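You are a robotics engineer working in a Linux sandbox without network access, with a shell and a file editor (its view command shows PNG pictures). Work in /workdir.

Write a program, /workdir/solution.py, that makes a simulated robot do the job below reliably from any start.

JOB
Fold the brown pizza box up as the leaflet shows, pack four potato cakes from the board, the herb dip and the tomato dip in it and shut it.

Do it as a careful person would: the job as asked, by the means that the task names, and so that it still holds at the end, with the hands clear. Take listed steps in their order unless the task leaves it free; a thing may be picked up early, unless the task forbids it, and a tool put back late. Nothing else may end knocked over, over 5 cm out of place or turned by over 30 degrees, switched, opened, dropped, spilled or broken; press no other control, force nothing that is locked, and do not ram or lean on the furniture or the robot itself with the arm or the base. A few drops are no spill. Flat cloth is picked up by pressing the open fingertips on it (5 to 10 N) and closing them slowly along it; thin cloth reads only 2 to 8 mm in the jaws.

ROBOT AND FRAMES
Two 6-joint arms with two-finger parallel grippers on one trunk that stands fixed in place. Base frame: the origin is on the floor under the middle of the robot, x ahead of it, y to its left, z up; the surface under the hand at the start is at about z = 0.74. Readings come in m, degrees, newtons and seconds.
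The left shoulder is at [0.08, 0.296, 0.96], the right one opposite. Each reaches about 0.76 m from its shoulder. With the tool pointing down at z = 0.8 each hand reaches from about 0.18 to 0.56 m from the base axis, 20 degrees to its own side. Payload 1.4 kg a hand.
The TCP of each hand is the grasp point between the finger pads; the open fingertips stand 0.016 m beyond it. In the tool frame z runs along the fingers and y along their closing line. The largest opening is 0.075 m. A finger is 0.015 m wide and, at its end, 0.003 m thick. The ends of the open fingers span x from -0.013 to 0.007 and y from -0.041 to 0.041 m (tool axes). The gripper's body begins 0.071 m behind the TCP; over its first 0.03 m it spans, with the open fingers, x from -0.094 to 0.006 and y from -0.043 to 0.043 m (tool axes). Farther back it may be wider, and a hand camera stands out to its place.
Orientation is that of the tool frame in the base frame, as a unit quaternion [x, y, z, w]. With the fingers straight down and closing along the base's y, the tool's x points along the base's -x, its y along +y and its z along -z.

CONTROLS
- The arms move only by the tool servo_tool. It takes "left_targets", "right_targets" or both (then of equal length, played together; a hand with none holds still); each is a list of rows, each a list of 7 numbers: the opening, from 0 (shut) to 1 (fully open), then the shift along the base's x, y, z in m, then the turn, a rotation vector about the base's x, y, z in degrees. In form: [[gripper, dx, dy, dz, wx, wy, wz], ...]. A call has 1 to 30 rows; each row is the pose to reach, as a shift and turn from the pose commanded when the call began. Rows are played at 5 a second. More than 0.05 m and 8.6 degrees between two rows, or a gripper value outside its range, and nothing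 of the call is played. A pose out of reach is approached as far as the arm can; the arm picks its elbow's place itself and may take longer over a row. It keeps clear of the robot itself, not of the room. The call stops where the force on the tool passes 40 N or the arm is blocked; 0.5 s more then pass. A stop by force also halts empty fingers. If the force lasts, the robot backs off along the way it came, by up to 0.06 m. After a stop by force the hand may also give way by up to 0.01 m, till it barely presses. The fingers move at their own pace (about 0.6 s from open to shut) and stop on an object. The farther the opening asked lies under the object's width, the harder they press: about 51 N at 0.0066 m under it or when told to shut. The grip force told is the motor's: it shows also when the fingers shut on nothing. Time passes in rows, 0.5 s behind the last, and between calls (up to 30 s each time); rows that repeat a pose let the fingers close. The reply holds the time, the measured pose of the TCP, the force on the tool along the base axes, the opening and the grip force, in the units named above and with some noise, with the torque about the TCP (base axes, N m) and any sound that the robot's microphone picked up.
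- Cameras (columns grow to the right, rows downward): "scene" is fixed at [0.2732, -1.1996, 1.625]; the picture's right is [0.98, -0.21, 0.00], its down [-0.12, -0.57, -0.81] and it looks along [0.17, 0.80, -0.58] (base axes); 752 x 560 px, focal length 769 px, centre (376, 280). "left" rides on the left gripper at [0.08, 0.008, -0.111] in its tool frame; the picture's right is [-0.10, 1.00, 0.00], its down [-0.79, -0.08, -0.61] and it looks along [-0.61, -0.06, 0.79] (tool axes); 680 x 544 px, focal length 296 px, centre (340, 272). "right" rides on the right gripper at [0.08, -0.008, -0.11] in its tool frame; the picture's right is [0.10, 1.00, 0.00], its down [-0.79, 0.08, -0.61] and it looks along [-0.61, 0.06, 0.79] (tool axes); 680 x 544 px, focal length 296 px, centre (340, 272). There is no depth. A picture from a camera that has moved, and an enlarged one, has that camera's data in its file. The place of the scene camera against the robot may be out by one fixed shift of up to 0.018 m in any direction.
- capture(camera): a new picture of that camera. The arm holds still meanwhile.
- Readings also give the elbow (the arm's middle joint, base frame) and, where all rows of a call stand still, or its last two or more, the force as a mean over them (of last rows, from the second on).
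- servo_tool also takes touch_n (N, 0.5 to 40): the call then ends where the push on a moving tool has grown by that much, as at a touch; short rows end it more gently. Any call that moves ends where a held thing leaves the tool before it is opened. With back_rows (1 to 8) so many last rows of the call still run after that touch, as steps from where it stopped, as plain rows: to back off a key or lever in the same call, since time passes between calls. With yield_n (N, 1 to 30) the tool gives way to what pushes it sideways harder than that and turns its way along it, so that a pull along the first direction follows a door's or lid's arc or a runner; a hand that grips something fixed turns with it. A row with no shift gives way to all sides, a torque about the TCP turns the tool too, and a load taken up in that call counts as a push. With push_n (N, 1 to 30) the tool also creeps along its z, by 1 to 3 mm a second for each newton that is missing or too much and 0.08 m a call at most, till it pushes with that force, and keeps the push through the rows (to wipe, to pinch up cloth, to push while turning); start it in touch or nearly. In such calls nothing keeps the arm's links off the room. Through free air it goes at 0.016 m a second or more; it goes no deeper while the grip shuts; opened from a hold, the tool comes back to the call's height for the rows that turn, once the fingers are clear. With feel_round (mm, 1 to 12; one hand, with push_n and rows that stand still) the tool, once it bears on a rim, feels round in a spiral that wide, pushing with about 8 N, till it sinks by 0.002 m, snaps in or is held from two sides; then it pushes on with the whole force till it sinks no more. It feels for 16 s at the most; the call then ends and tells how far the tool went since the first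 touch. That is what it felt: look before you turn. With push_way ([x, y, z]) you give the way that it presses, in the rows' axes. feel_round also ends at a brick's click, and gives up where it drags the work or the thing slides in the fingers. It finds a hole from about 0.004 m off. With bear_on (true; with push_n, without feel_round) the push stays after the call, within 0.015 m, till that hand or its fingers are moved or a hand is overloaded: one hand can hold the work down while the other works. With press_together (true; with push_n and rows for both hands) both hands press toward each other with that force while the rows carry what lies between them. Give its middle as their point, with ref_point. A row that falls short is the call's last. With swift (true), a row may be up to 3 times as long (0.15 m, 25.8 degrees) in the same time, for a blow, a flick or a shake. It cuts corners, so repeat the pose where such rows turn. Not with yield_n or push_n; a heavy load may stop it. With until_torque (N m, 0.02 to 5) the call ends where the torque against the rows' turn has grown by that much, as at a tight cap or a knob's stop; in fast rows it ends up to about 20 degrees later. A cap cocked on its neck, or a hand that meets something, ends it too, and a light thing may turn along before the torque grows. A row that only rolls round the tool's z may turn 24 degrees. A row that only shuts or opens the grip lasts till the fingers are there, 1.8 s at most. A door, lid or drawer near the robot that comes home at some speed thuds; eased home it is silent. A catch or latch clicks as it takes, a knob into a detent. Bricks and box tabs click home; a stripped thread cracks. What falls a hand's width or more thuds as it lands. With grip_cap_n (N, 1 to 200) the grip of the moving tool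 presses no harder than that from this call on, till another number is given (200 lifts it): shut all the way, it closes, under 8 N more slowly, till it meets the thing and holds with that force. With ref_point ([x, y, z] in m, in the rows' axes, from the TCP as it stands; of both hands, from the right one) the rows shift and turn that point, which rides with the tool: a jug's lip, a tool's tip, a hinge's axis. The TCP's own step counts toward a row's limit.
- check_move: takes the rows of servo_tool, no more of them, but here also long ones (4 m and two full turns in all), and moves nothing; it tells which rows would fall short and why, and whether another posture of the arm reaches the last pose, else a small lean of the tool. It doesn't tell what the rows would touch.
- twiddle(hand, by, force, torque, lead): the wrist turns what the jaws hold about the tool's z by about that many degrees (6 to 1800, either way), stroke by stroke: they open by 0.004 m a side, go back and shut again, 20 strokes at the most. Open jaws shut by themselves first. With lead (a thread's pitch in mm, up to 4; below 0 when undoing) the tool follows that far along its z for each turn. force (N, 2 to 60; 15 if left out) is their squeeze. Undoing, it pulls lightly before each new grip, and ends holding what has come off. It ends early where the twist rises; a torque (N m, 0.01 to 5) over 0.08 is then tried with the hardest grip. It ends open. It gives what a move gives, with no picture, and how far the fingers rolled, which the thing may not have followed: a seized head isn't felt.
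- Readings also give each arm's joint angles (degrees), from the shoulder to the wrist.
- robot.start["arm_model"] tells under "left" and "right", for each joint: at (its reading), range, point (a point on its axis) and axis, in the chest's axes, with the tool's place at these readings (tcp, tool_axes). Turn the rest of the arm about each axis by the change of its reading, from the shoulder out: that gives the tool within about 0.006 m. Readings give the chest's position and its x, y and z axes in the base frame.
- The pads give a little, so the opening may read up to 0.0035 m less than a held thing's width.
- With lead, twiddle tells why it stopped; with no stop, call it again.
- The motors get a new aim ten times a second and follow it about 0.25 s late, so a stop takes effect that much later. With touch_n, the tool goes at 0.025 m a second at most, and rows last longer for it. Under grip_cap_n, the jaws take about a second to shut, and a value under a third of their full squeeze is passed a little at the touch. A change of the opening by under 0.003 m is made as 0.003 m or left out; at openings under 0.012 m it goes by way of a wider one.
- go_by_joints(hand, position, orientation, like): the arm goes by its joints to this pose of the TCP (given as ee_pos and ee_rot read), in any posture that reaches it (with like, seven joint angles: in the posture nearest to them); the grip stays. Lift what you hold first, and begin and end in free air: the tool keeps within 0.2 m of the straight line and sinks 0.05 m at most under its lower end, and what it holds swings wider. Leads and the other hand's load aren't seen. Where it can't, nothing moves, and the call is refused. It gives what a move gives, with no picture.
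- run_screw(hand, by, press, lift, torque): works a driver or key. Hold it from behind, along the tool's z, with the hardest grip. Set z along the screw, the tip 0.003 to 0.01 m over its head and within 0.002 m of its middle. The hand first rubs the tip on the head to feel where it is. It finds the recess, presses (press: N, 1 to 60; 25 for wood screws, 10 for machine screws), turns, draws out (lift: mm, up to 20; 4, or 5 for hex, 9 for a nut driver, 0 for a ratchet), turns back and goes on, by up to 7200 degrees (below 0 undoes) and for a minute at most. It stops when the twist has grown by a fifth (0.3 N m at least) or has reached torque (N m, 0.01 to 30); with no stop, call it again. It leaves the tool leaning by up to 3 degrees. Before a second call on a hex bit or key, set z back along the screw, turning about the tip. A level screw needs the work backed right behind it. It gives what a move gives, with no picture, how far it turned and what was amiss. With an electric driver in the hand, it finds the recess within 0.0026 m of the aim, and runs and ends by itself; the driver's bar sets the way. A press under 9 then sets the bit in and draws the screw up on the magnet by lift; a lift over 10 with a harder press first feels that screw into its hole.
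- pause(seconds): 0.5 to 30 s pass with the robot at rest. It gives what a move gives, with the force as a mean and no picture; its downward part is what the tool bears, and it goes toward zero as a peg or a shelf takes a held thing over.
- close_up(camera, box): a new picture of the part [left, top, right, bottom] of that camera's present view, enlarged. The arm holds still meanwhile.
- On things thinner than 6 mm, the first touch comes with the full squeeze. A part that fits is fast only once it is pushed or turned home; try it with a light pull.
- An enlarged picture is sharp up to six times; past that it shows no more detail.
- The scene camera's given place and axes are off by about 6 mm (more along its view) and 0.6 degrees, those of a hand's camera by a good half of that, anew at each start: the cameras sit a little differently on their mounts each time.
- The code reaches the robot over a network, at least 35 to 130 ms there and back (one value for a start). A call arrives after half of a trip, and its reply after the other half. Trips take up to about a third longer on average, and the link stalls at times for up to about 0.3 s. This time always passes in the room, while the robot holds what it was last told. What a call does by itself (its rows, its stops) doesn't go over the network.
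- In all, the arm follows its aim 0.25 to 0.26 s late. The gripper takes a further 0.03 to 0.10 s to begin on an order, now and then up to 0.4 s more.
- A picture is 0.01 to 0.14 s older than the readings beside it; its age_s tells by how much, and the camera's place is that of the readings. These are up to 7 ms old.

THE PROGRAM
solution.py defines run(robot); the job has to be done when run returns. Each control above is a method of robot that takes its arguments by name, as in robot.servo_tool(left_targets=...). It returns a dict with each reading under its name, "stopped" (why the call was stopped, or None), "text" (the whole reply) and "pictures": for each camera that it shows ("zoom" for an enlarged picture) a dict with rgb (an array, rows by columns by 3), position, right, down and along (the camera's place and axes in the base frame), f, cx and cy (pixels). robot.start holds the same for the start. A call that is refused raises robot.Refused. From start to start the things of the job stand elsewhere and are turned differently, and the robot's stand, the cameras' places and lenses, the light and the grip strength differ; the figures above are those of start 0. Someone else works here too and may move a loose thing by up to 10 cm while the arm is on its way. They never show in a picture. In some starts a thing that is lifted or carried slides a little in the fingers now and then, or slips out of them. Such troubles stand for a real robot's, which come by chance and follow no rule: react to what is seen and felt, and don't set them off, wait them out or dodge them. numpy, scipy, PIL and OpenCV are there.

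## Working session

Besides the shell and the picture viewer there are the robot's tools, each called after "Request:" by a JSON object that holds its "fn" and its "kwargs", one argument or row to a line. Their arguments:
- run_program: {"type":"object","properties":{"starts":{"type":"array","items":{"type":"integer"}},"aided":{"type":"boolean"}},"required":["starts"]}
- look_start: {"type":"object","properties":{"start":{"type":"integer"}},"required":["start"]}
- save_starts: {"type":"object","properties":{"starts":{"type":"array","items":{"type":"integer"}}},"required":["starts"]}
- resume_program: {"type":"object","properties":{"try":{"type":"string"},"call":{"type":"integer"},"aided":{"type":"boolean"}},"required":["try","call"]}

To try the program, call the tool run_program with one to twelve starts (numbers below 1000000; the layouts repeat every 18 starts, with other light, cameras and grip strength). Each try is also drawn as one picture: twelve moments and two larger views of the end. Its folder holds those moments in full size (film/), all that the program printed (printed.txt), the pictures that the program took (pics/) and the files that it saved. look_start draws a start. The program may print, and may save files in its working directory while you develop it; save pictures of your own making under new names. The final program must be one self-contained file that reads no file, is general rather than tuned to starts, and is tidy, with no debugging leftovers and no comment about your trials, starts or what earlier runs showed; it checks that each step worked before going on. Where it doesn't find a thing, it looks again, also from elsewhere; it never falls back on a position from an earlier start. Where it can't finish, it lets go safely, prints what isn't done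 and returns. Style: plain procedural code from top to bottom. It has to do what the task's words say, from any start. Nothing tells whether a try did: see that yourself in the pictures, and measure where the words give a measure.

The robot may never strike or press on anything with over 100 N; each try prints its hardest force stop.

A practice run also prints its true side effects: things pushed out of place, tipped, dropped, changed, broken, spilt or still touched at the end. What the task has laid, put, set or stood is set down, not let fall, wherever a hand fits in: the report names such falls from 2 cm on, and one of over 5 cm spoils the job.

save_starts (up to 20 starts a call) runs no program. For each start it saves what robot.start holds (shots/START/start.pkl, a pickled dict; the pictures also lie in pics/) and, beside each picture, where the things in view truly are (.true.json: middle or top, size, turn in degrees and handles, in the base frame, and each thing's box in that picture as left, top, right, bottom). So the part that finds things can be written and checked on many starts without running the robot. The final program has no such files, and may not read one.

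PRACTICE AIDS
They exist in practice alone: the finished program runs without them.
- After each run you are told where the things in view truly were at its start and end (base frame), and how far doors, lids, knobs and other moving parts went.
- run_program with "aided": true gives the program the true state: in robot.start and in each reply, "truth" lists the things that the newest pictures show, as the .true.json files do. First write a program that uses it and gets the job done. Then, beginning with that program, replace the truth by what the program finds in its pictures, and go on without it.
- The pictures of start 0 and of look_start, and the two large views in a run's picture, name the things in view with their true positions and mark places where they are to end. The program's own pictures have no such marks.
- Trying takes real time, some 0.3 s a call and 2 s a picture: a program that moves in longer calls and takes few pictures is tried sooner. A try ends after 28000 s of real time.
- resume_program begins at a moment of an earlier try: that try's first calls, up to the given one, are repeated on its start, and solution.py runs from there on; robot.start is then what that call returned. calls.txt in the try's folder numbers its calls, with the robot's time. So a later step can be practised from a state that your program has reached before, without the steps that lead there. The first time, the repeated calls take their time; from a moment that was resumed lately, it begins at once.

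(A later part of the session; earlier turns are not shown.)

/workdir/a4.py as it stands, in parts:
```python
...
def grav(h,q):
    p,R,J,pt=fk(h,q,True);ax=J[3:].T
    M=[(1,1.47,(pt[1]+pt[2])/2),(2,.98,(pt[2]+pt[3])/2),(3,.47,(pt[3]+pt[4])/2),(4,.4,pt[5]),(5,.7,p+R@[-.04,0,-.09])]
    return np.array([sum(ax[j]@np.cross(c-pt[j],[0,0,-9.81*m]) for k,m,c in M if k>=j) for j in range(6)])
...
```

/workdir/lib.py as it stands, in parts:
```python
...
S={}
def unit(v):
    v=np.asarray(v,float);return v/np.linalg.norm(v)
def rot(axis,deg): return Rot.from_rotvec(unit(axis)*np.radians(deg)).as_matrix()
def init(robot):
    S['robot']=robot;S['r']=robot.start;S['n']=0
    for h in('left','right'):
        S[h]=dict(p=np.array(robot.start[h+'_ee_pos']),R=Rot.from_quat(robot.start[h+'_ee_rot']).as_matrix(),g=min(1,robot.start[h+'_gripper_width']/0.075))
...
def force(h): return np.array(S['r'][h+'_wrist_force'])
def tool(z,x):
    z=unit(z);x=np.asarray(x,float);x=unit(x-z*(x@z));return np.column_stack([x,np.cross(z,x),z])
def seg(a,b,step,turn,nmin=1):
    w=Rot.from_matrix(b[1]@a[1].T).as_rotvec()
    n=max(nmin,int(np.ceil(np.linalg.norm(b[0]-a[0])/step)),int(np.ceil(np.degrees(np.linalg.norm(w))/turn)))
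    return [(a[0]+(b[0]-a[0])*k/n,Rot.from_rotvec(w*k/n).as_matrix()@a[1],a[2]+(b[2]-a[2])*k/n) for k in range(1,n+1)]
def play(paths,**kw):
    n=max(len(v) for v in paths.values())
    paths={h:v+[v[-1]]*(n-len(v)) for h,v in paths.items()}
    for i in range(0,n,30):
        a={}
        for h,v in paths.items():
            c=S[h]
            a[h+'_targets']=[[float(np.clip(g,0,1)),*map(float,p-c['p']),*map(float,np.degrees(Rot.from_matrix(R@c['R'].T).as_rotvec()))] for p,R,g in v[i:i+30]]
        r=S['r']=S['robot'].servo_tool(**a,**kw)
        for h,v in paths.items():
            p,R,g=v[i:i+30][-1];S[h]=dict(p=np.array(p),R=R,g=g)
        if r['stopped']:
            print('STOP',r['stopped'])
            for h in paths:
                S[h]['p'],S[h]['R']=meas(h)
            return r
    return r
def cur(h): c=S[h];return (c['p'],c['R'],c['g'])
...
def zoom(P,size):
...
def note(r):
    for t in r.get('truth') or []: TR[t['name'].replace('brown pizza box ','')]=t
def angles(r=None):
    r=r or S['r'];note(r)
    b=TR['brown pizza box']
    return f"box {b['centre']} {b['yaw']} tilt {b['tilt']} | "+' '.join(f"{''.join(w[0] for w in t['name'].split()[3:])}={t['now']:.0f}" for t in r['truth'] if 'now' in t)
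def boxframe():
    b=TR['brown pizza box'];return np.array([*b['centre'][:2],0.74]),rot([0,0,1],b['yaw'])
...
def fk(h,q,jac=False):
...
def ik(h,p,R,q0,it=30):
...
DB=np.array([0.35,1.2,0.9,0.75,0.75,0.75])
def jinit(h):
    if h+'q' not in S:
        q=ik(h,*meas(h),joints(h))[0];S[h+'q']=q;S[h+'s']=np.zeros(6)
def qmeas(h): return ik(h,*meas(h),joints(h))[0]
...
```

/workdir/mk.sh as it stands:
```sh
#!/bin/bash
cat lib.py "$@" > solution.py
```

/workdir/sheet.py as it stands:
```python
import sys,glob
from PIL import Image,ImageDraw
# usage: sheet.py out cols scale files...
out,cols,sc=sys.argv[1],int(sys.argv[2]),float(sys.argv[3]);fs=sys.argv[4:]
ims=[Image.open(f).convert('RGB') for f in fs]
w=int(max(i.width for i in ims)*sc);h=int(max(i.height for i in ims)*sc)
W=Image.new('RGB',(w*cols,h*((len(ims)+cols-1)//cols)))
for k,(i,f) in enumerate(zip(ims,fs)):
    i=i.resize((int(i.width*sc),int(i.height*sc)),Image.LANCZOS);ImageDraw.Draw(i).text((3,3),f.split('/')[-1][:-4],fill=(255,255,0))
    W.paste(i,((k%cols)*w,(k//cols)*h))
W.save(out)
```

```bash
cd /workdir
cat >> lib.py <<'EOF'
KP=np.array([80,80,80,10,10,10.])*np.pi/180
OFF={'left':np.zeros(6),'right':np.zeros(6)}
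UP=np.array([0,0,1.])
def true(h): return fk(h,qmeas(h)+OFF[h])
def aim(h):
    jinit(h)
    if h+'a' not in S: S[h+'a']=dict(zip('pR',fk(h,S[h+'q']+OFF[h])),g=S[h]['g'],F=np.zeros(3))
    return S[h+'a']
def tip(g,side=0,x=0): return np.array([x,side*g*0.0375,0.016])
def way(at=None,R=None,g=None,F=None,ref=None,n=1,step=0.025,turn=5): return dict(at=at,R=R,g=g,F=F,ref=ref,n=n,step=step,turn=turn)
def plan(h,ways):
    a=dict(aim(h));q=S[h+'q']+OFF[h];out=[]
    for w in ways:
        R=a['R'] if w['R'] is None else w['R'];g=a['g'] if w['g'] is None else w['g'];F=a['F'] if w['F'] is None else np.array(w['F'],float)
        rf=w['ref'] if callable(w['ref']) else (lambda g_,w=w: tip(0) if w['ref'] is None else np.array(w['ref']))
        p0=a['p']+a['R']@rf(a['g']);p1=p0 if w['at'] is None else np.array(w['at'],float)
        v=seg((p0,a['R'],a['g']),(p1,R,g),w['step'],w['turn'],w['n'])
        for k,(p,Rk,gk) in enumerate(v):
            p=p-Rk@rf(gk);Fk=a['F']+(F-a['F'])*(k+1)/len(v)
            q,e=ik(h,p,Rk,q)
            if e>0.002: print('IK short',h,round(e,4),q.round(0))
            J=fk(h,q,True)[2];out.append((q-OFF[h],gk,J.T@np.r_[Fk,np.cross(Rk@rf(gk),Fk)]/KP))
        a=dict(p=p,R=R,g=g,F=F)
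    S[h+'a']=a;return out
def jplay(qs,**kw):
    paths={}
    for h,v in qs.items():
        out=[]
        for q,g,*f in v:
            d=q-S[h+'q'];S[h+'s']=np.clip(S[h+'s']+d/0.08,-1,1);S[h+'q']=q
            S[h+'qc']=q+S[h+'s']*DB+(f[0] if f else 0)
            out.append((*fk(h,S[h+'qc']),g))
        paths[h]=out
    n=max(len(v) for v in paths.values());paths={h:v+[v[-1]]*(n-len(v)) for h,v in paths.items()}
    fin={h:[] for h in paths};last={h:cur(h) for h in paths}
    for k in range(n):
        m=max(len(seg(last[h],paths[h][k],0.048,8.3)) for h in paths)
        for h in paths:
            fin[h]+=seg(last[h],paths[h][k],0.048,8.3,m);last[h]=paths[h][k]
    return play(fin,**kw)
def go(left=None,right=None,**kw):
    return jplay({h:plan(h,w if isinstance(w,list) else [w]) for h,w in(('left',left),('right',right)) if w is not None},**kw)
def rep(h,tag='',ref=None):
    c,B=S['frame'] if 'frame' in S else boxframe();p,R=true(h);a=aim(h);ref=tip(0) if ref is None else ref
    q=qmeas(h)
    print(f"{tag:8s}{h[0]} tip",(B.T@(p+R@ref-c)*1000).round(1),'err',(B.T@(p+R@ref-a['p']-a['R']@ref)*1000).round(1),'rot',(B.T@np.degrees(Rot.from_matrix(R@a['R'].T).as_rotvec())).round(1),'F',(B.T@force(h)).round(1),'w',S['r'][h+'_gripper_width'],'|',angles())
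CAL={3:([-.29,-.27,1.12,-1.48,.53,.62],[-.2,.02,.15,-1.31,-.73,-.38]),0:([-.42,.21,.03,1.19,1.13,1.71],[.84,-.31,.59,-1.23,.13,-3.47])}
def usecal(s): OFF['left'],OFF['right']=map(np.array,CAL[s])
def lean(d,deg): return unit(d)*np.sin(np.radians(deg))-UP*np.cos(np.radians(deg))
def tooly(z,y):
    z=unit(z);y=np.asarray(y,float);y=unit(y-z*(y@z));return np.column_stack([np.cross(y,z),y,z])
EOF
python3 - <<'EOF'
s=open('/workdir/lib.py').read()
s=s.replace('''+' '.join(f"{''.join(w[0] for w in t['name'].split()[3:])}={t['now']:.0f}" for t in r['truth'] if 'now' in t)''','''+' '.join(f"{''.join(w[0] for w in t['name'].split()[3:])}={t['now']:.0f}" for t in sorted(r['truth'],key=lambda t:t['name']) if abs(t.get('now',0))>0.6)''')
s=s.replace('''f"box {b['centre']} {b['yaw']} tilt {b['tilt']} | "''','''f"{[round(x*1000) for x in b['centre']]} {b['yaw']:.0f} t{b['tilt']:.0f} "''')
open('/workdir/lib.py','w').write(s)
EOF
cat > e5.py <<'EOF'
def run(robot):
    init(robot);usecal(3);note(robot.start);c,B=S['frame']=boxframe()
    W=lambda x,y,z: c+B@np.array([x,y,z]);X,Y=B[:,0],B[:,1]
    d=W(0,-0.06,0)-[0.06,0.3,0.74]
    RL=tool(lean(d,35),np.cross(d,UP)*-1)
    low=lambda g:tip(g,1)
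    th=35;RR=tooly(lean(-X,th),X)
    go(left=[way(W(-0.02,-0.06,0.1),RL,0),way(W(-0.02,-0.06,0.02))],right=[way(W(0.165,0.03,0.08),RR,1,ref=low),way(W(0.165,0.03,0.02),ref=low)])
    rep('left');rep('right','',low(1))
    go(left=[way(W(-0.02,-0.06,0.003),n=3),way(F=[0,0,-12],n=2)],right=[way(W(0.165,0.03,0.002),ref=low,n=3),way(F=[0,0,-2],ref=low)])
    rep('left');rep('right','',low(1));print(S['r']['text'])
    go(right=way(W(0.148,0.03,0.002),ref=low,n=4));rep('right','slide',low(1));zoom(W(0.1,0.03,0.02),0.25)
    go(right=way(F=-4*X-2*UP,ref=low,n=3));rep('right','push',low(1))
    go(right=way(F=-4*X,ref=low,n=3));rep('right','push',low(1));zoom(W(0.1,0.03,0.02),0.25)
    for a in(8,16,25,35,45):
        P=W(0.0965+0.05*np.cos(np.radians(a)),0.03,0.002+0.05*np.sin(np.radians(a)))
        go(right=way(P,F=-(4 if a<20 else 2)*X,ref=low,n=3));rep('right',f'a{a}',low(1))
        if a in (16,45): zoom(W(0.1,0.03,0.02),0.25)
    go(right=way(W(0.165,0.03,0.04),F=[0,0,0],ref=low,n=3));rep('right','back',low(1))
    go(right=way(n=10));rep('right','wait',low(1))
EOF
./mk.sh e5.py
```

```text
(no output)
```

Request:
{"fn": "run_program", "kwargs": {
  "starts": [3],
  "aided": true
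}}

```text
start 3: the program ran to its end; ended at 22 s after 17 calls; force stops 0; side effects: cake box is still touched; picture: runs/008_start3/film.png
truly, at the start (base frame, m): brown pizza box middle [0.457, -0.194, 0.741], turned 170.0 degrees; potato cake middle [0.482, 0.121, 0.758], turned -156.0 degrees; brown pizza box inside top [0.457, -0.195, 0.743], turned 170.0 degrees; potato cake middle [0.421, 0.182, 0.758], turned 134.0 degrees; potato cake middle [0.485, 0.241, 0.758], turned -86.0 degrees; potato cake middle [0.546, 0.181, 0.758], turned -16.0 degrees; herb dip middle [0.55, 0.305, 0.761], turned -46.0 degrees; tomato dip middle [0.609, 0.243, 0.761], turned -46.0 degrees; brown pizza box right front ear middle [0.359, -0.047, 0.741], turned to -0.0 degrees (shut 90.0, open 0.0); brown pizza box right side middle [0.337, -0.173, 0.741], turned to 0.0 degrees (shut 90.0, open 0.0); brown pizza box front wall middle [0.479, -0.068, 0.741], turned to -0.0 degrees (shut 90.0, open 0.0); brown pizza box wall top middle [0.484, -0.04, 0.741], turned to -0.0 degrees (shut 90.0, open 0.0); board middle [0.516, 0.213, 0.744], turned -46.0 degrees; brown pizza box inner wall middle [0.489, -0.012, 0.741], turned to 0.0 degrees (shut 90.0, open 0.0); brown pizza box right back ear middle [0.315, -0.298, 0.741], turned to 0.0 degrees (shut 90.0, open 0.0); brown pizza box back wall middle [0.436, -0.319, 0.741], turned to -0.0 degrees (shut 90.0, open 0.0)
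truly, at the end (base frame, m): brown pizza box middle [0.457, -0.194, 0.741], turned 170.0 degrees; potato cake middle [0.482, 0.121, 0.758], turned -156.0 degrees; brown pizza box inside top [0.457, -0.196, 0.743], turned 170.0 degrees; potato cake middle [0.421, 0.182, 0.758], turned 134.0 degrees; potato cake middle [0.485, 0.241, 0.758], turned -86.0 degrees; potato cake middle [0.546, 0.181, 0.758], turned -16.0 degrees; herb dip middle [0.55, 0.305, 0.761], turned -46.0 degrees; tomato dip middle [0.609, 0.243, 0.761], turned -46.0 degrees; brown pizza box front wall middle [0.479, -0.068, 0.741], turned to 0.0 degrees (shut 90.0, open 0.0); brown pizza box right side middle [0.337, -0.173, 0.741], turned to 0.0 degrees (shut 90.0, open 0.0); brown pizza box wall top middle [0.484, -0.04, 0.742], turned to -0.0 degrees (shut 90.0, open 0.0); brown pizza box right back ear middle [0.316, -0.298, 0.741], turned to 0.0 degrees (shut 90.0, open 0.0); brown pizza box inner wall middle [0.489, -0.012, 0.742], turned to -0.0 degrees (shut 90.0, open 0.0); brown pizza box left front ear middle [0.599, -0.089, 0.741], turned to 0.0 degrees (shut 90.0, open 0.0); brown pizza box left side middle [0.578, -0.215, 0.741], turned to 0.0 degrees (shut 90.0, open 0.0); brown pizza box right front ear middle [0.359, -0.047, 0.741], turned to 0.0 degrees (shut 90.0, open 0.0)
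truly, parts that move: brown pizza box right front ear turns from 90 (shut) to 0 (open) degrees: -0 at the start, -0 to -0 on the way, 0 at the end; brown pizza box right side turns from 90 (shut) to 0 (open) degrees: 0 at the start, 0 to 0 on the way, 0 at the end; brown pizza box front wall turns from 90 (shut) to 0 (open) degrees: -0 at the start, -0 to -0 on the way, 0 at the end; brown pizza box wall top turns from 90 (shut) to 0 (open) degrees: -0 at the start, -0 to -0 on the way, -0 at the end; brown pizza box inner wall turns from 90 (shut) to 0 (open) degrees: 0 at the start, 0 to 0 on the way, -0 at the end; brown pizza box right back ear turns from 90 (shut) to 0 (open) degrees: 0 at the start, 0 to 0 on the way, 0 at the end; brown pizza box back wall turns from 90 (shut) to 0 (open) degrees: -0 at the start, -0 to -0 on the way, -0 at the end; brown pizza box left front ear turns from 90 (shut) to 0 (open) degrees: -0 at the start, -0 to -0 on the way, 0 at the end
 rot [ 0.9 -0.6  0.3] F [-0.   0.1  2.4] w 0.075 | [457, -194, 741] 170 t0 
        l tip [-13.4 -61.9  -1.6] err [ 6.6 -1.9 -4.6] rot [-0.7 -1.2 -0.7] F [ 4.1 -3.8 16.2] w 0.0 | [457, -194, 741] 170 t0 
        r tip [172.   36.6  -3.4] err [ 7.   6.6 -5.4] rot [ 1.5 -1.   0.6] F [-0.4 -0.1  2.8] w 0.075 | [457, -194, 741] 170 t0 
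clock: 9.6
left_ee_pos: [0.4723, -0.1326, 0.7523]
left_ee_rot: [0.897, 0.339, 0.098, 0.266]
left_wrist_force: [-3.4, 4.5, 16.2]
left_ft_torque: [-0.14, -0.01, -0.09]
left_gripper_width: 0.0
left_finger_force: 41.6
left_joint angles: [50.9, 61.5, 0.0, 73.9, 11.6, 91.0, -88.0]
left_elbow: [0.219, 0.1052, 1.086]
right_ee_pos: [0.3011, -0.206, 0.7714]
right_ee_rot: [-0.621, 0.727, -0.237, 0.171]
right_wrist_force: [0.4, 0.0, 2.8]
right_ft_torque: [-0.04, 0.02, -0.05]
right_gripper_width: 0.075
right_finger_force: 0.0
right_joint angles: [45.1, 18.6, 0.0, 152.8, -10.5, 118.6, -40.8]
right_elbow: [0.133, -0.2259, 1.2101]
left joints allow a turn about the tool's z of: [30.0, -210.0]
right joints allow a turn about the tool's z of: [40.0, -60.0]
chest position: [-0.0003, 0.0002, 0.9601]
chest axes: [[1.0, 0.0, 0.0003], [0.0, 1.0, -0.0001], [-0.0003, 0.0001, 1.0]]
slide   r tip [167.6  34.8  -3.3] err [19.6  4.8 -5.3] rot [ 1.1 -2.4  0.5] F [5.7 1.8 4.8] w 0.075 | [457, -194, 741] 170 t0 
push    r tip [167.5  34.8  -3.4] err [19.5  4.8 -5.4] rot [ 1.2 -2.4  0.6] F [4.5 1.9 5. ] w 0.075 | [457, -194, 741] 170 t0 
push    r tip [167.4  34.8  -3.4] err [19.4  4.8 -5.4] rot [ 1.2 -2.4  0.6] F [4.9 1.2 3.9] w 0.075 | [457, -194, 741] 170 t0 
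a8      r tip [160.9  28.8   6.4] err [14.9 -1.2 -2.6] rot [-0.6 -1.6  0.6] F [ 1.2 -0.1 -2.8] w 0.075 | [457, -194, 741] 170 t0 
a16     r tip [159.   27.6  13.1] err [14.4 -2.4 -2.7] rot [-1.  -1.2  0.6] F [ 1.3 -0.3 -3.6] w 0.075 | [457, -194, 741] 170 t0 
a25     r tip [163.1  34.7  16.8] err [21.2  4.7 -6.3] rot [ 0.6 -2.6  0.6] F [ 1.2 -1.7 -3.3] w 0.075 | [457, -194, 741] 170 t0 
a35     r tip [159.8  34.5  23.5] err [22.4  4.5 -7.1] rot [ 0.6 -2.8  0.5] F [ 0.7 -0.1 -3.1] w 0.075 | [457, -194, 741] 170 t0 
a45     r tip [154.4  36.   30.2] err [22.5  6.  -7.1] rot [ 0.7 -2.9  0.5] F [ 1.3 -0.2 -3.4] w 0.075 | [457, -194, 741] 170 t0 
back    r tip [198.3  40.1  26.2] err [ 33.3  10.1 -13.8] rot [ 1.5 -5.8  1.3] F [-2.4 -2.1 -2.5] w 0.075 | [457, -194, 741] 170 t0 
wait    r tip [200.7  42.   25.8] err [ 35.7  12.  -14.2] rot [ 1.6 -6.   0.6] F [-2.  -2.5 -2.1] w 0.075 | [457, -194, 741] 170 t0
```

```bash
cd /workdir; cat > last.sh <<'EOF'
#!/bin/bash
# prints newest run dir
ls -d runs/* | sort | tail -${1:-1}
EOF
chmod +x last.sh; d=$(./last.sh); grep -E "tip|IK|STOP|Error" $d/printed.txt | head -8; python3 sheet.py v/s.png 4 0.55 $d/pics/*zoom.png
```

```text
        l tip [-14.9 -63.3  14.8] err [ 5.1 -3.3 -5.2] rot [-0.8 -1.3 -0.5] F [-0.7  0.5  0.6] w 0.0 | [457, -194, 741] 170 t0 
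        r tip [169.5  33.   16.2] err [ 4.5  3.  -3.8] rot [ 0.9 -0.6  0.3] F [-0.   0.1  2.4] w 0.075 | [457, -194, 741] 170 t0 
        l tip [-13.4 -61.9  -1.6] err [ 6.6 -1.9 -4.6] rot [-0.7 -1.2 -0.7] F [ 4.1 -3.8 16.2] w 0.0 | [457, -194, 741] 170 t0 
        r tip [172.   36.6  -3.4] err [ 7.   6.6 -5.4] rot [ 1.5 -1.   0.6] F [-0.4 -0.1  2.8] w 0.075 | [457, -194, 741] 170 t0 
slide   r tip [167.6  34.8  -3.3] err [19.6  4.8 -5.3] rot [ 1.1 -2.4  0.5] F [5.7 1.8 4.8] w 0.075 | [457, -194, 741] 170 t0 
push    r tip [167.5  34.8  -3.4] err [19.5  4.8 -5.4] rot [ 1.2 -2.4  0.6] F [4.5 1.9 5. ] w 0.075 | [457, -194, 741] 170 t0 
push    r tip [167.4  34.8  -3.4] err [19.4  4.8 -5.4] rot [ 1.2 -2.4  0.6] F [4.9 1.2 3.9] w 0.075 | [457, -194, 741] 170 t0 
a8      r tip [160.9  28.8   6.4] err [14.9 -1.2 -2.6] rot [-0.6 -1.6  0.6] F [ 1.2 -0.1 -2.8] w 0.075 | [457, -194, 741] 170 t0 
```

View /workdir/v/s.png

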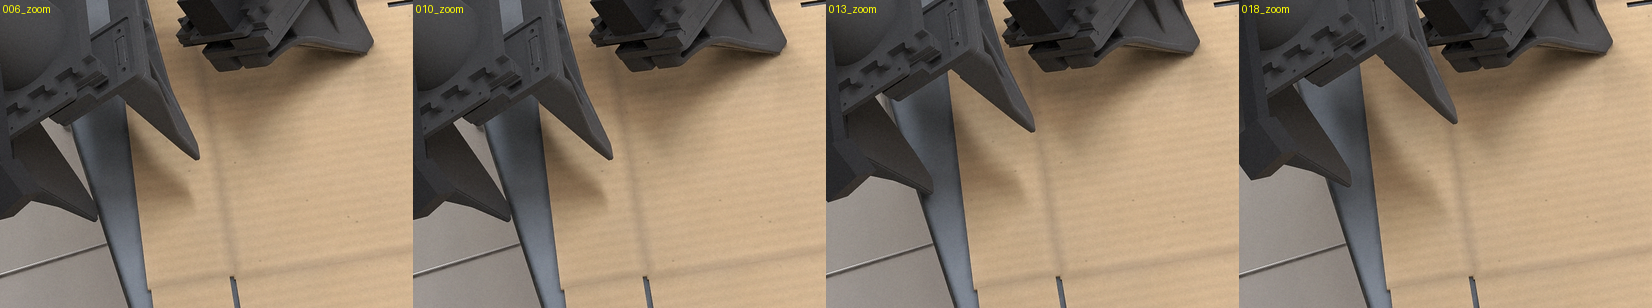

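```bash
cd /workdir; python3 - <<'EOF'
s=open('/workdir/lib.py').read()
s=s.replace('''        for h,v in paths.items():
            p,R,g=v[i:i+30][-1]''','''        extra=[l for l in r['text'].split('\\n') if not any(k in l.split(':')[0] for k in('clock','_ee_','_force','mean force','_torque','_width','_joint angles','_elbow','joints allow','chest'))]
        if extra: print('EXTRA',extra)
        for h,v in paths.items():
            p,R,g=v[i:i+30][-1]''')
s=s.replace('''        r=S['r']=S['robot'].servo_tool(**a,**kw)''','''        if S.get('check'):
            t=S['robot'].check_move(**a)['text']
            if 'short' in t: print('CHECK',t[:300])
        r=S['r']=S['robot'].servo_tool(**a,**kw)''')
open('/workdir/lib.py','w').write(s)
s=open('e5.py').read()
s=s.replace(";print(S['r']['text'])","").replace("usecal(3);","usecal(3);S['check']=1;").replace("0.165,0.03","0.16,-0.04").replace(",0.03,0.0",",-0.04,0.0").replace("W(-0.02,-0.06,","W(-0.06,-0.08,")
open('e5.py','w').write(s)
EOF
./mk.sh e5.py
```

```text
(no output)
```

Request:
{"fn": "run_program", "kwargs": {
  "starts": [3],
  "aided": true
}}

```text
start 3: the program ran to its end; ended at 23 s after 30 calls; force stops 0; side effects: cake box is still touched; picture: runs/009_start3/film.png
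truly, at the start (base frame, m): brown pizza box middle [0.457, -0.194, 0.741], turned 170.0 degrees; potato cake middle [0.482, 0.121, 0.758], turned -156.0 degrees; brown pizza box inside top [0.457, -0.195, 0.743], turned 170.0 degrees; potato cake middle [0.421, 0.182, 0.758], turned 134.0 degrees; potato cake middle [0.485, 0.241, 0.758], turned -86.0 degrees; potato cake middle [0.546, 0.181, 0.758], turned -16.0 degrees; herb dip middle [0.55, 0.305, 0.761], turned -46.0 degrees; tomato dip middle [0.609, 0.243, 0.761], turned -46.0 degrees; brown pizza box right front ear middle [0.359, -0.047, 0.741], turned to -0.0 degrees (shut 90.0, open 0.0); brown pizza box right side middle [0.337, -0.173, 0.741], turned to 0.0 degrees (shut 90.0, open 0.0); brown pizza box front wall middle [0.479, -0.068, 0.741], turned to -0.0 degrees (shut 90.0, open 0.0); brown pizza box wall top middle [0.484, -0.04, 0.741], turned to -0.0 degrees (shut 90.0, open 0.0); board middle [0.516, 0.213, 0.744], turned -46.0 degrees; brown pizza box inner wall middle [0.489, -0.012, 0.741], turned to 0.0 degrees (shut 90.0, open 0.0); brown pizza box right back ear middle [0.315, -0.298, 0.741], turned to 0.0 degrees (shut 90.0, open 0.0); brown pizza box back wall middle [0.436, -0.319, 0.741], turned to -0.0 degrees (shut 90.0, open 0.0)
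truly, at the end (base frame, m): brown pizza box middle [0.46, -0.194, 0.742], turned 170.0 degrees; potato cake middle [0.482, 0.121, 0.758], turned -156.0 degrees; brown pizza box inside top [0.46, -0.196, 0.743], turned 170.0 degrees; potato cake middle [0.421, 0.182, 0.758], turned 134.0 degrees; potato cake middle [0.485, 0.241, 0.758], turned -86.0 degrees; potato cake middle [0.546, 0.181, 0.758], turned -16.0 degrees; herb dip middle [0.55, 0.305, 0.761], turned -46.0 degrees; tomato dip middle [0.609, 0.243, 0.761], turned -46.0 degrees; brown pizza box right side middle [0.34, -0.173, 0.741], turned to -0.0 degrees (shut 90.0, open 0.0); brown pizza box front wall middle [0.483, -0.069, 0.742], turned to 0.0 degrees (shut 90.0, open 0.0); brown pizza box wall top middle [0.488, -0.041, 0.742], turned to -0.0 degrees (shut 90.0, open 0.0); brown pizza box left front ear middle [0.603, -0.091, 0.742], turned to 0.0 degrees (shut 90.0, open 0.0); brown pizza box right front ear middle [0.363, -0.047, 0.742], turned to 0.0 degrees (shut 90.0, open 0.0); brown pizza box inner wall middle [0.493, -0.013, 0.742], turned to -0.0 degrees (shut 90.0, open 0.0); brown pizza box left side middle [0.581, -0.216, 0.742], turned to 0.0 degrees (shut 90.0, open 0.0); brown pizza box right back ear middle [0.318, -0.297, 0.742], turned to 0.0 degrees (shut 90.0, open 0.0)
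truly, parts that move: brown pizza box right front ear turns from 90 (shut) to 0 (open) degrees: -0 at the start, -0 to -0 on the way, 0 at the end; brown pizza box right side turns from 90 (shut) to 0 (open) degrees: 0 at the start, 0 to 0 on the way, -0 at the end; brown pizza box front wall turns from 90 (shut) to 0 (open) degrees: -0 at the start, -0 to -0 on the way, 0 at the end; brown pizza box wall top turns from 90 (shut) to 0 (open) degrees: -0 at the start, -0 to -0 on the way, -0 at the end; brown pizza box inner wall turns from 90 (shut) to 0 (open) degrees: 0 at the start, 0 to 0 on the way, -0 at the end; brown pizza box right back ear turns from 90 (shut) to 0 (open) degrees: 0 at the start, 0 to 0 on the way, 0 at the end; brown pizza box back wall turns from 90 (shut) to 0 (open) degrees: -0 at the start, -0 to -0 on the way, -0 at the end; brown pizza box left front ear turns from 90 (shut) to 0 (open) degrees: -0 at the start, -0 to -0 on the way, 0 at the end
short: row 2, 3 (row 2: the arm would meet the other arm; short by 0.005 m and 0.0 degrees; no clear posture reaches the last pose from here; it does with the tool turned by [-3.0, -15.0, 0.0] degrees about the base axes)
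EXTRA ['right hand out of reach, approached as far as the arm can: row 2 (row 2: the arm would meet the other arm; short by 0.004 m and 0.0 degrees)', 'stops so far: 1']
a16     r tip [133.7 -48.8   5.2] err [-10.9  -8.8 -10.5] rot [-1.6  2.4 -0.4] F [2.4 1.7 0.3] w 0.075 | [460, -194, 742] 170 t0 
CHECK right hand would fall short: row 2, 3 (row 2: the arm would meet the other arm; short by 0.004 m and 2.0 degrees; no clear posture reaches the last pose from here; it does with the tool turned by [-3.0, -15.0, 0.0] degrees about the base axes)
EXTRA ['right hand out of reach, approached as far as the arm can: row 2 (row 2: the arm would meet the other arm; short by 0.004 m and 2.0 degrees)', 'stops so far: 1']
a25     r tip [133.6 -49.    5.3] err [ -8.2  -9.  -17.8] rot [-1.6  2.4 -0.4] F [1.8 0.6 0.8] w 0.075 | [460, -194, 742] 170 t0 
CHECK right hand would fall short: row 1, 2, 3 (row 1: the arm would meet the other arm; short by 0.003 m and 0.0 degrees; no clear posture reaches the last pose from here; it does with the tool turned by [-3.0, -15.0, 0.0] degrees about the base axes)
EXTRA ['right hand out of reach, approached as far as the arm can: row 2 (row 2: the arm would meet the other arm; short by 0.006 m and 0.0 degrees)', 'stops so far: 1']
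a35     r tip [133.4 -49.1   5.3] err [ -4.1  -9.1 -25.4] rot [-1.8  2.6 -0.3] F [ 2.1  1.9 -0.4] w 0.075 | [460, -194, 742] 170 t0 
CHECK right hand would fall short: row 1, 2, 3 (row 1: the arm would meet the other arm; short by 0.003 m and 0.0 degrees; no clear posture reaches the last pose from here; it does with the tool turned by [-3.0, -15.0, 0.0] degrees about the base axes)
EXTRA ['right hand out of reach, approached as far as the arm can: row 1 (row 1: the arm would meet the other arm; short by 0.003 m and 0.0 degrees)', 'stops so far: 1']
a45     r tip [133.3 -49.2   5.4] err [  1.5  -9.2 -31.9] rot [-1.8  2.6 -0.3] F [1.4 1.6 0.9] w 0.075 | [460, -194, 742] 170 t0 
EXTRA ['stops so far: 1']
back    r tip [162.6 -45.1   1. ] err [  2.6  -5.1 -39. ] rot [-0.5  3.2 -0.4] F [-2.8 -2.2 -1.9] w 0.0748 | [460, -194, 742] 170 t0 
EXTRA ['stops so far: 1']
wait    r tip [163.9 -44.7   1.1] err [  3.9  -4.7 -38.9] rot [-0.7  3.2 -0.9] F [-3.  -2.1 -2. ] w 0.075 | [460, -194, 742] 170 t0
```

```bash
cd /workdir; d=$(./last.sh); cat $d/printed.txt | head -14; python3 sheet.py v/s.png 4 0.55 $d/pics/*zoom.png
```

```text
        l tip [-55.  -84.   14.4] err [ 5.  -4.  -5.6] rot [-0.9 -1.4 -0.5] F [-0.5  0.9  0.6] w 0.0 | [457, -194, 741] 170 t0 
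        r tip [164.3 -37.3  16. ] err [ 4.3  2.7 -4. ] rot [ 0.8 -0.7  0.3] F [-0.2 -0.   1.9] w 0.075 | [457, -194, 741] 170 t0 
EXTRA ['stops so far: 1', 'stopped in row 7 (left hand): the arm was blocked (hand on something outside); the commanded pose is now the measured one']
STOP stopped in row 7 (left hand): the arm was blocked (hand on something outside); the commanded pose is now the measured one
        l tip [-57.1 -81.3   2.8] err [ 2.9 -1.3 -0.2] rot [-0.3 -0.3 -0.4] F [ 0.3 -0.5  2.2] w 0.0 | [458, -194, 741] 170 t0 
        r tip [164.4 -35.6   0.7] err [ 4.4  4.4 -1.3] rot [ 1.4 -0.6  0.7] F [1.1 0.1 3.2] w 0.075 | [458, -194, 741] 170 t0 
EXTRA ['stops so far: 1']
slide   r tip [162.9 -35.1   0.3] err [14.9  4.9 -1.7] rot [ 1.9 -2.7  1.7] F [ 9.8  3.  12.5] w 0.075 | [458, -194, 741] 170 t0 
EXTRA ['stops so far: 1']
push    r tip [153.2 -39.4   0.6] err [ 5.2  0.6 -1.4] rot [ 0.6 -1.7  0.9] F [4.5 2.8 3.1] w 0.075 | [458, -194, 741] 170 t0 
EXTRA ['stops so far: 1']
push    r tip [135.3 -48.1   4.8] err [-12.7  -8.1   2.8] rot [-1.6  2.1 -0.3] F [2.7 2.  2. ] w 0.075 | [460, -194, 742] 170 t0 
CHECK right hand would fall short: row 1, 2, 3 (row 1: the arm would meet the other arm; short by 0.014 m and 1.0 degrees; no clear posture reaches the last pose from here; it does with the tool turned by [-3.0, -15.0, 0.0] degrees about the base axes)
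EXTRA ['right hand out of reach, approached as far as the arm can: row 1 (row 1: the arm would meet the other arm; short by 0.014 m and 1.0 degrees)', 'stops so far: 1']
```

View /workdir/v/s.png

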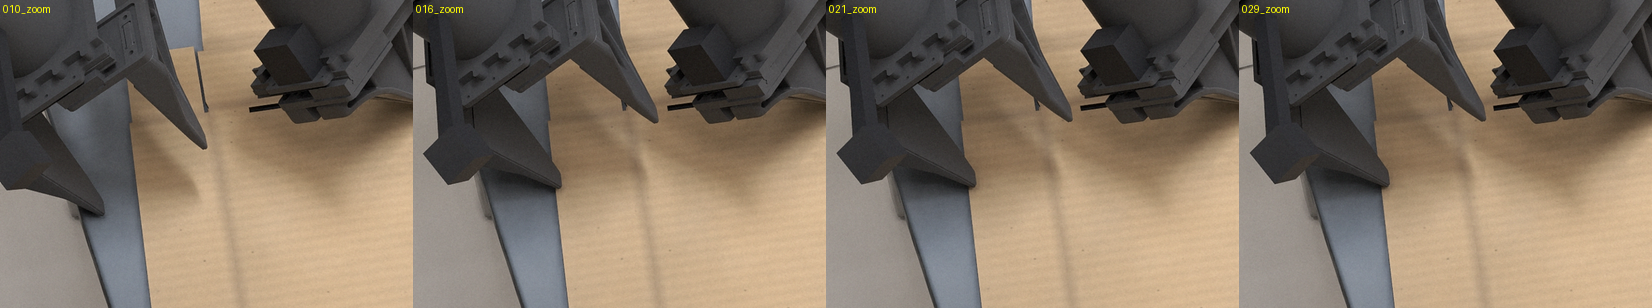

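```bash
cd /workdir
cat > a5.py <<'EOF'
from lib import *
import pickle
exec(open('a4.py').read().split('for s in (3,0)')[0].split('linewidth=200)')[1])
np.set_printoptions(precision=2,suppress=True,linewidth=200)
for s in (3,0):
  log,am,TR_=pickle.load(open(f'cal{s}.pkl','rb'))
  class Rb: start={'arm_model':am}
  S.clear();S['robot']=Rb
  for h in('left','right'):
    L=[l for l in log if l['h']==h]
    G=np.array([grav(h,l['qm']) for l in L]);sg=np.array([l['s'] for l in L]);e=np.array([l['qd']+l['s']*DB-l['qm'] for l in L])
    o=f'{s} {h:5s}'
    for j in range(6):
        A=np.c_[np.ones(len(L)),sg[:,j],G[:,j]-G[:,j].mean()];x=np.linalg.lstsq(A,e[:,j],rcond=None)[0];o+=f' | {x} {np.std(A@x-e[:,j]):.2f}'
    print(o)
print(G.mean(0),G.std(0))
EOF
python3 a5.py
```

```text
3 left  | [-0.    0.37  0.  ] 0.12 | [-0.16  1.42 -0.  ] 0.26 | [0.02 0.95 0.14] 0.41 | [-0.23  0.81 -0.37] 0.24 | [ 0.05  0.73 -1.04] 0.14 | [-0.03  0.8   1.78] 0.17
3 right | [-0.01  0.27  0.  ] 0.14 | [-0.03  1.19  0.01] 0.24 | [-0.13  0.86  0.19] 0.31 | [-0.02  0.74 -0.5 ] 0.29 | [-0.04  0.84 -1.  ] 0.20 | [  0.     0.87 -19.03] 0.18
0 left  | [-0.05  0.36  0.  ] 0.12 | [-0.16  1.39 -0.  ] 0.25 | [-0.04  0.83 -0.24] 0.33 | [-0.21  0.71 -0.33] 0.31 | [-0.04  0.81 -0.77] 0.15 | [ -0.05   0.85 -14.28] 0.19
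0 right | [0.07 0.24 0.  ] 0.19 | [-0.01  1.28 -0.02] 0.22 | [-0.18  0.93  0.12] 0.24 | [ 0.07  0.62 -0.51] 0.17 | [-0.    0.78 -1.26] 0.23 | [ -0.02   0.82 -10.03] 0.19
[0.   9.3  4.9  0.02 0.02 0.  ] [0.   1.35 0.43 0.38 0.2  0.01]
```

```bash
cd /workdir; cat >> lib.py <<'EOF'
def sag(h,q):
    p,R,J,pt=fk(h,q,True);m=p+R@[-.04,0,-.09];ax=J[3:].T
    return np.array([0,-.1,-.1,-.45*9.81*1.3,-1.0*9.81*.7,0])*np.r_[1,1,1,[ax[j]@np.cross(m-pt[j],-UP) for j in(3,4,5)]]
def jplay(qs,**kw):
    paths={}
    for h,v in qs.items():
        out=[]
        for q,g,*f in v:
            d=q-S[h+'q'];S[h+'s']=np.clip(S[h+'s']+d/0.08,-1,1);S[h+'q']=q
            S[h+'qc']=q+S[h+'s']*DB+(f[0] if f else 0)+sag(h,q)
            out.append((*fk(h,S[h+'qc']),g))
        paths[h]=out
    n=max(len(v) for v in paths.values());paths={h:v+[v[-1]]*(n-len(v)) for h,v in paths.items()}
    fin={h:[] for h in paths};last={h:cur(h) for h in paths}
    for k in range(n):
        m=max(len(seg(last[h],paths[h][k],0.048,8.3)) for h in paths)
        for h in paths:
            fin[h]+=seg(last[h],paths[h][k],0.048,8.3,m);last[h]=paths[h][k]
    return play(fin,**kw)
def settle(*hands):
    qs={}
    for h in hands:
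        q=S[h+'q'];e=q-qmeas(h);same=np.sign(e)==np.sign(S[h+'s'])
        S[h+'s']=np.where(abs(e)>0.15,np.sign(e),S[h+'s'])
        qs[h]=[(q,S[h]['g'],np.where(same,e,0))]*2
    return jplay(qs)
EOF
sed -i "s/'joints allow','chest'/'joints allow','chest','stops so far'/" lib.py
cat > e6.py <<'EOF'
def run(robot):
    init(robot);usecal(3);note(robot.start);c,B=S['frame']=boxframe()
    W=lambda x,y,z: c+B@np.array([x,y,z]);X,Y=B[:,0],B[:,1]
    h='right';y=-0.04
    inn=lambda g:tip(g,-1);out=lambda g:tip(g,1)
    R=tooly(lean(-X,1.5),X)
    def rp(t):
        p,Rt=true(h);rep(h,t,inn(S['r'][h+'_gripper_width']/.075));print('         outer',(B.T@(p+Rt@out(S['r'][h+'_gripper_width']/.075)-c)*1000).round(1),S['r'][h+'_finger_force'])
    go(right=[way(W(0.08,y,0.08),R,1,ref=inn),way(W(0.08,y,0.012),ref=inn)]);rp('hover')
    settle(h);rp('settle')
    go(right=[way(W(0.08,y,0.003),ref=inn,n=2),way(F=-8*UP,ref=tip(0),n=2)]);rp('press');zoom(W(0.1,y,0.02),0.2)
    go(right=way(g=0.8,n=5),grip_cap_n=5);rp('close');zoom(W(0.1,y,0.02),0.2)
    for a in(3,6,10,15,20):
        go(right=way(W(0.085,y,0.003),rot(-Y,a)@R,0.8-a*0.01,ref=inn,n=3));rp(f'rot{a}')
        if a in(6,20): zoom(W(0.1,y,0.02),0.2)
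EOF
./mk.sh e6.py
```

```text
(no output)
```

Request:
{"fn": "run_program", "kwargs": {
  "starts": [3],
  "aided": true
}}

```text
start 3: the program ran to its end; ended at 15 s after 13 calls; force stops 0; side effects: cake box is still touched; picture: runs/010_start3/film.png
truly, at the start (base frame, m): brown pizza box middle [0.457, -0.194, 0.741], turned 170.0 degrees; potato cake middle [0.482, 0.121, 0.758], turned -156.0 degrees; brown pizza box inside top [0.457, -0.195, 0.743], turned 170.0 degrees; potato cake middle [0.421, 0.182, 0.758], turned 134.0 degrees; potato cake middle [0.485, 0.241, 0.758], turned -86.0 degrees; potato cake middle [0.546, 0.181, 0.758], turned -16.0 degrees; herb dip middle [0.55, 0.305, 0.761], turned -46.0 degrees; tomato dip middle [0.609, 0.243, 0.761], turned -46.0 degrees; brown pizza box right front ear middle [0.359, -0.047, 0.741], turned to -0.0 degrees (shut 90.0, open 0.0); brown pizza box right side middle [0.337, -0.173, 0.741], turned to 0.0 degrees (shut 90.0, open 0.0); brown pizza box front wall middle [0.479, -0.068, 0.741], turned to -0.0 degrees (shut 90.0, open 0.0); brown pizza box wall top middle [0.484, -0.04, 0.741], turned to -0.0 degrees (shut 90.0, open 0.0); board middle [0.516, 0.213, 0.744], turned -46.0 degrees; brown pizza box inner wall middle [0.489, -0.012, 0.741], turned to 0.0 degrees (shut 90.0, open 0.0); brown pizza box right back ear middle [0.315, -0.298, 0.741], turned to 0.0 degrees (shut 90.0, open 0.0); brown pizza box back wall middle [0.436, -0.319, 0.741], turned to -0.0 degrees (shut 90.0, open 0.0)
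truly, at the end (base frame, m): brown pizza box middle [0.453, -0.192, 0.741], turned 171.0 degrees; potato cake middle [0.482, 0.121, 0.758], turned -156.0 degrees; brown pizza box inside top [0.452, -0.193, 0.743], turned 171.0 degrees; potato cake middle [0.421, 0.182, 0.758], turned 134.0 degrees; potato cake middle [0.485, 0.241, 0.758], turned -86.0 degrees; potato cake middle [0.546, 0.181, 0.758], turned -16.0 degrees; herb dip middle [0.55, 0.305, 0.761], turned -46.0 degrees; tomato dip middle [0.609, 0.243, 0.761], turned -46.0 degrees; brown pizza box right side middle [0.332, -0.172, 0.742], turned to 0.0 degrees (shut 90.0, open 0.0); brown pizza box right front ear middle [0.352, -0.046, 0.742], turned to 0.0 degrees (shut 90.0, open 0.0); brown pizza box front wall middle [0.473, -0.066, 0.742], turned to 0.0 degrees (shut 90.0, open 0.0); brown pizza box wall top middle [0.477, -0.037, 0.742], turned to -0.0 degrees (shut 90.0, open 0.0); brown pizza box right back ear middle [0.312, -0.298, 0.742], turned to 0.0 degrees (shut 90.0, open 0.0); brown pizza box inner wall middle [0.482, -0.009, 0.742], turned to -0.0 degrees (shut 90.0, open 0.0); brown pizza box back wall middle [0.432, -0.317, 0.741], turned to 0.0 degrees (shut 90.0, open 0.0); brown pizza box left side middle [0.573, -0.211, 0.742], turned to 0.0 degrees (shut 90.0, open 0.0)
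truly, parts that move: brown pizza box right front ear turns from 90 (shut) to 0 (open) degrees: -0 at the start, -0 to -0 on the way, 0 at the end; brown pizza box right side turns from 90 (shut) to 0 (open) degrees: 0 at the start, 0 to 8.1 on the way, 0 at the end; brown pizza box front wall turns from 90 (shut) to 0 (open) degrees: -0 at the start, -0 to -0 on the way, 0 at the end; brown pizza box wall top turns from 90 (shut) to 0 (open) degrees: -0 at the start, -0 to -0 on the way, -0 at the end; brown pizza box inner wall turns from 90 (shut) to 0 (open) degrees: 0 at the start, 0 to 0 on the way, -0 at the end; brown pizza box right back ear turns from 90 (shut) to 0 (open) degrees: 0 at the start, 0 to 0 on the way, 0 at the end; brown pizza box back wall turns from 90 (shut) to 0 (open) degrees: -0 at the start, -0 to -0 on the way, 0 at the end; brown pizza box left side turns from 90 (shut) to 0 (open) degrees: 0 at the start, 0 to 0 on the way, 0 at the end
hover   r tip [ 86.3 -34.1  11.5] err [ 6.3  5.9 -0.5] rot [ 1.3 -1.   0.1] F [ 1.3 -1.3  1.3] w 0.075 | [457, -194, 741] 170 t0 
         outer [161.3 -34.   10.9] 0.1
settle  r tip [ 74.  -44.6  13. ] err [-6.  -4.6  1. ] rot [-0.9  1.1 -0. ] F [3.3 3.1 1.3] w 0.075 | [457, -194, 741] 170 t0 
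         outer [149.  -44.7   9.6] 0.0
press   r tip [ 82.9 -36.5   0.3] err [ 2.8  3.5 -2.7] rot [ 0.6 -0.4  0.3] F [-0.1 -1.2 10.5] w 0.0748 | [457, -194, 741] 170 t0 
         outer [157.7 -36.2  -1.1] 0.0
close   r tip [ 87.8 -36.6   0.4] err [ 0.1  3.4 -2.4] rot [0.6 0.3 0.5] F [ 1.3 -2.5 10.1] w 0.0596 | [454, -193, 741] 171 t0 
         outer [147.4 -36.1  -1.5] 6.5
rot3    r tip [ 87.9 -36.8   0.4] err [ 3.8  3.2 -2.6] rot [ 1.  -0.4  0.4] F [4.  2.8 7.8] w 0.0596 | [454, -193, 741] 171 t0 rs=4
         outer [147.4 -36.4   2.4] 5.7
rot6    r tip [ 87.9 -36.8   0.8] err [ 4.9  3.2 -2.1] rot [ 1.1 -0.5  0.5] F [4.3 2.5 8.6] w 0.0594 | [454, -193, 741] 171 t0 rs=8
         outer [147.1 -36.4   6. ] 5.5
rot10   r tip [ 89.2 -37.4   1.1] err [ 3.5  2.6 -2. ] rot [ 0.6 -0.9  0. ] F [0.7 1.2 7.2] w 0.051 | [453, -192, 741] 171 t0 
         outer [139.6 -37.4   9.4] 0.1
rot15   r tip [ 89.7 -37.3   1.2] err [ 4.2  2.7 -1.9] rot [ 0.9 -0.6  0.1] F [4.3 2.2 8.1] w 0.0479 | [453, -192, 741] 171 t0 
         outer [136.1 -37.4  12.9] 0.1
rot20   r tip [ 90.  -37.5   1.6] err [ 4.8  2.5 -1.5] rot [ 0.8 -0.7 -0.1] F [4.8 2.1 7.8] w 0.0445 | [453, -192, 741] 171 t0 
         outer [132.  -37.7  16.2] 0.0
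```

```bash
cd /workdir; d=$(./last.sh); cat $d/printed.txt | head -8; python3 sheet.py v/s.png 4 0.55 $d/pics/*zoom.png
```

```text
hover   r tip [ 86.3 -34.1  11.5] err [ 6.3  5.9 -0.5] rot [ 1.3 -1.   0.1] F [ 1.3 -1.3  1.3] w 0.075 | [457, -194, 741] 170 t0 
         outer [161.3 -34.   10.9] 0.1
settle  r tip [ 74.  -44.6  13. ] err [-6.  -4.6  1. ] rot [-0.9  1.1 -0. ] F [3.3 3.1 1.3] w 0.075 | [457, -194, 741] 170 t0 
         outer [149.  -44.7   9.6] 0.0
press   r tip [ 82.9 -36.5   0.3] err [ 2.8  3.5 -2.7] rot [ 0.6 -0.4  0.3] F [-0.1 -1.2 10.5] w 0.0748 | [457, -194, 741] 170 t0 
         outer [157.7 -36.2  -1.1] 0.0
close   r tip [ 87.8 -36.6   0.4] err [ 0.1  3.4 -2.4] rot [0.6 0.3 0.5] F [ 1.3 -2.5 10.1] w 0.0596 | [454, -193, 741] 171 t0 
         outer [147.4 -36.1  -1.5] 6.5
```

View /workdir/v/s.png

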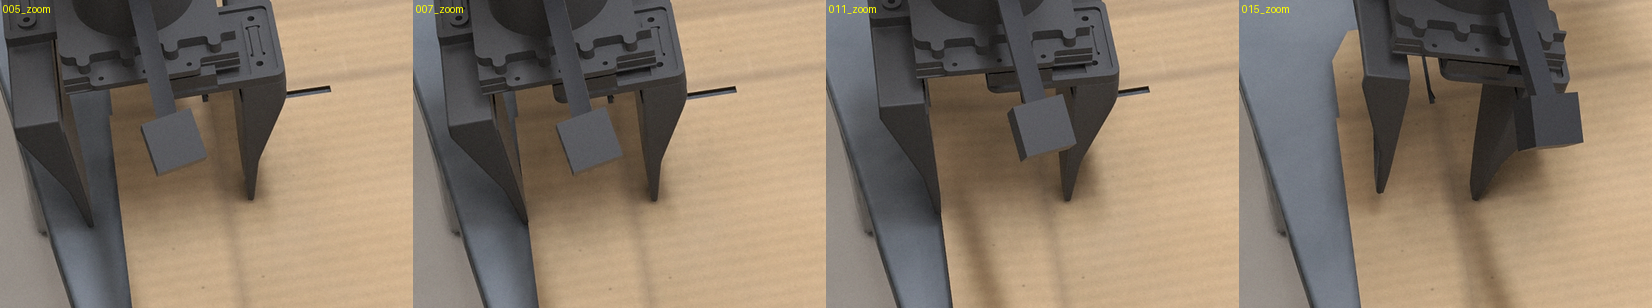

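```bash
cd /workdir; cat > e7.py <<'EOF'
def run(robot):
    init(robot);usecal(3);note(robot.start);c,B=S['frame']=boxframe()
    W=lambda x,y,z: c+B@np.array([x,y,z]);X,Y=B[:,0],B[:,1]
    h='right';y=-0.04
    R=tooly(lean(-X,1.5),X)
    def rp(t):
        q=qmeas(h);print(f'{t:8s}','cmd-meas',(S[h+'qc']-q).round(2),'s',S[h+'s'].round(1),'des-meas',(S[h+'q']-q).round(2))
    go(right=[way(W(0.1,y,0.08),R,1),way(W(0.1,y,0.02))]);rp('hover')
    go(right=way(n=5));rp('hold')
    settle(h);rp('settle')
    go(right=way(n=5));rp('hold')
    settle(h);rp('settle')
    for d in([0.02,0,0],[0,0.02,0],[0,0,0.02],[-0.02,0,0],[0,-0.02,0],[0,0,-0.02]):
        go(right=way(aim(h)['p']+aim(h)['R']@tip(0)+d,n=5));rp(str(d.index(max(d,key=abs))))
    S['r']=robot.pause(seconds=5);rp('pause')
    p,R_=fk(h,S[h+'q']+[3,-3,3,3,3,3])
    S['r']=r=robot.go_by_joints(hand=h,position=p.tolist(),orientation=Rot.from_matrix(R_).as_quat().tolist());print(r['text'][-200:],r['clock'],S[h+'q']+[3,-3,3,3,3,3]-qmeas(h))
    q0=qmeas(h)
    for k in range(3):
        S['r']=r=robot.servo_tool(right_targets=[[1,0,0,0,0,0,0]]*2);print(qmeas(h)-q0)
EOF
./mk.sh e7.py
```

```text
(no output)
```

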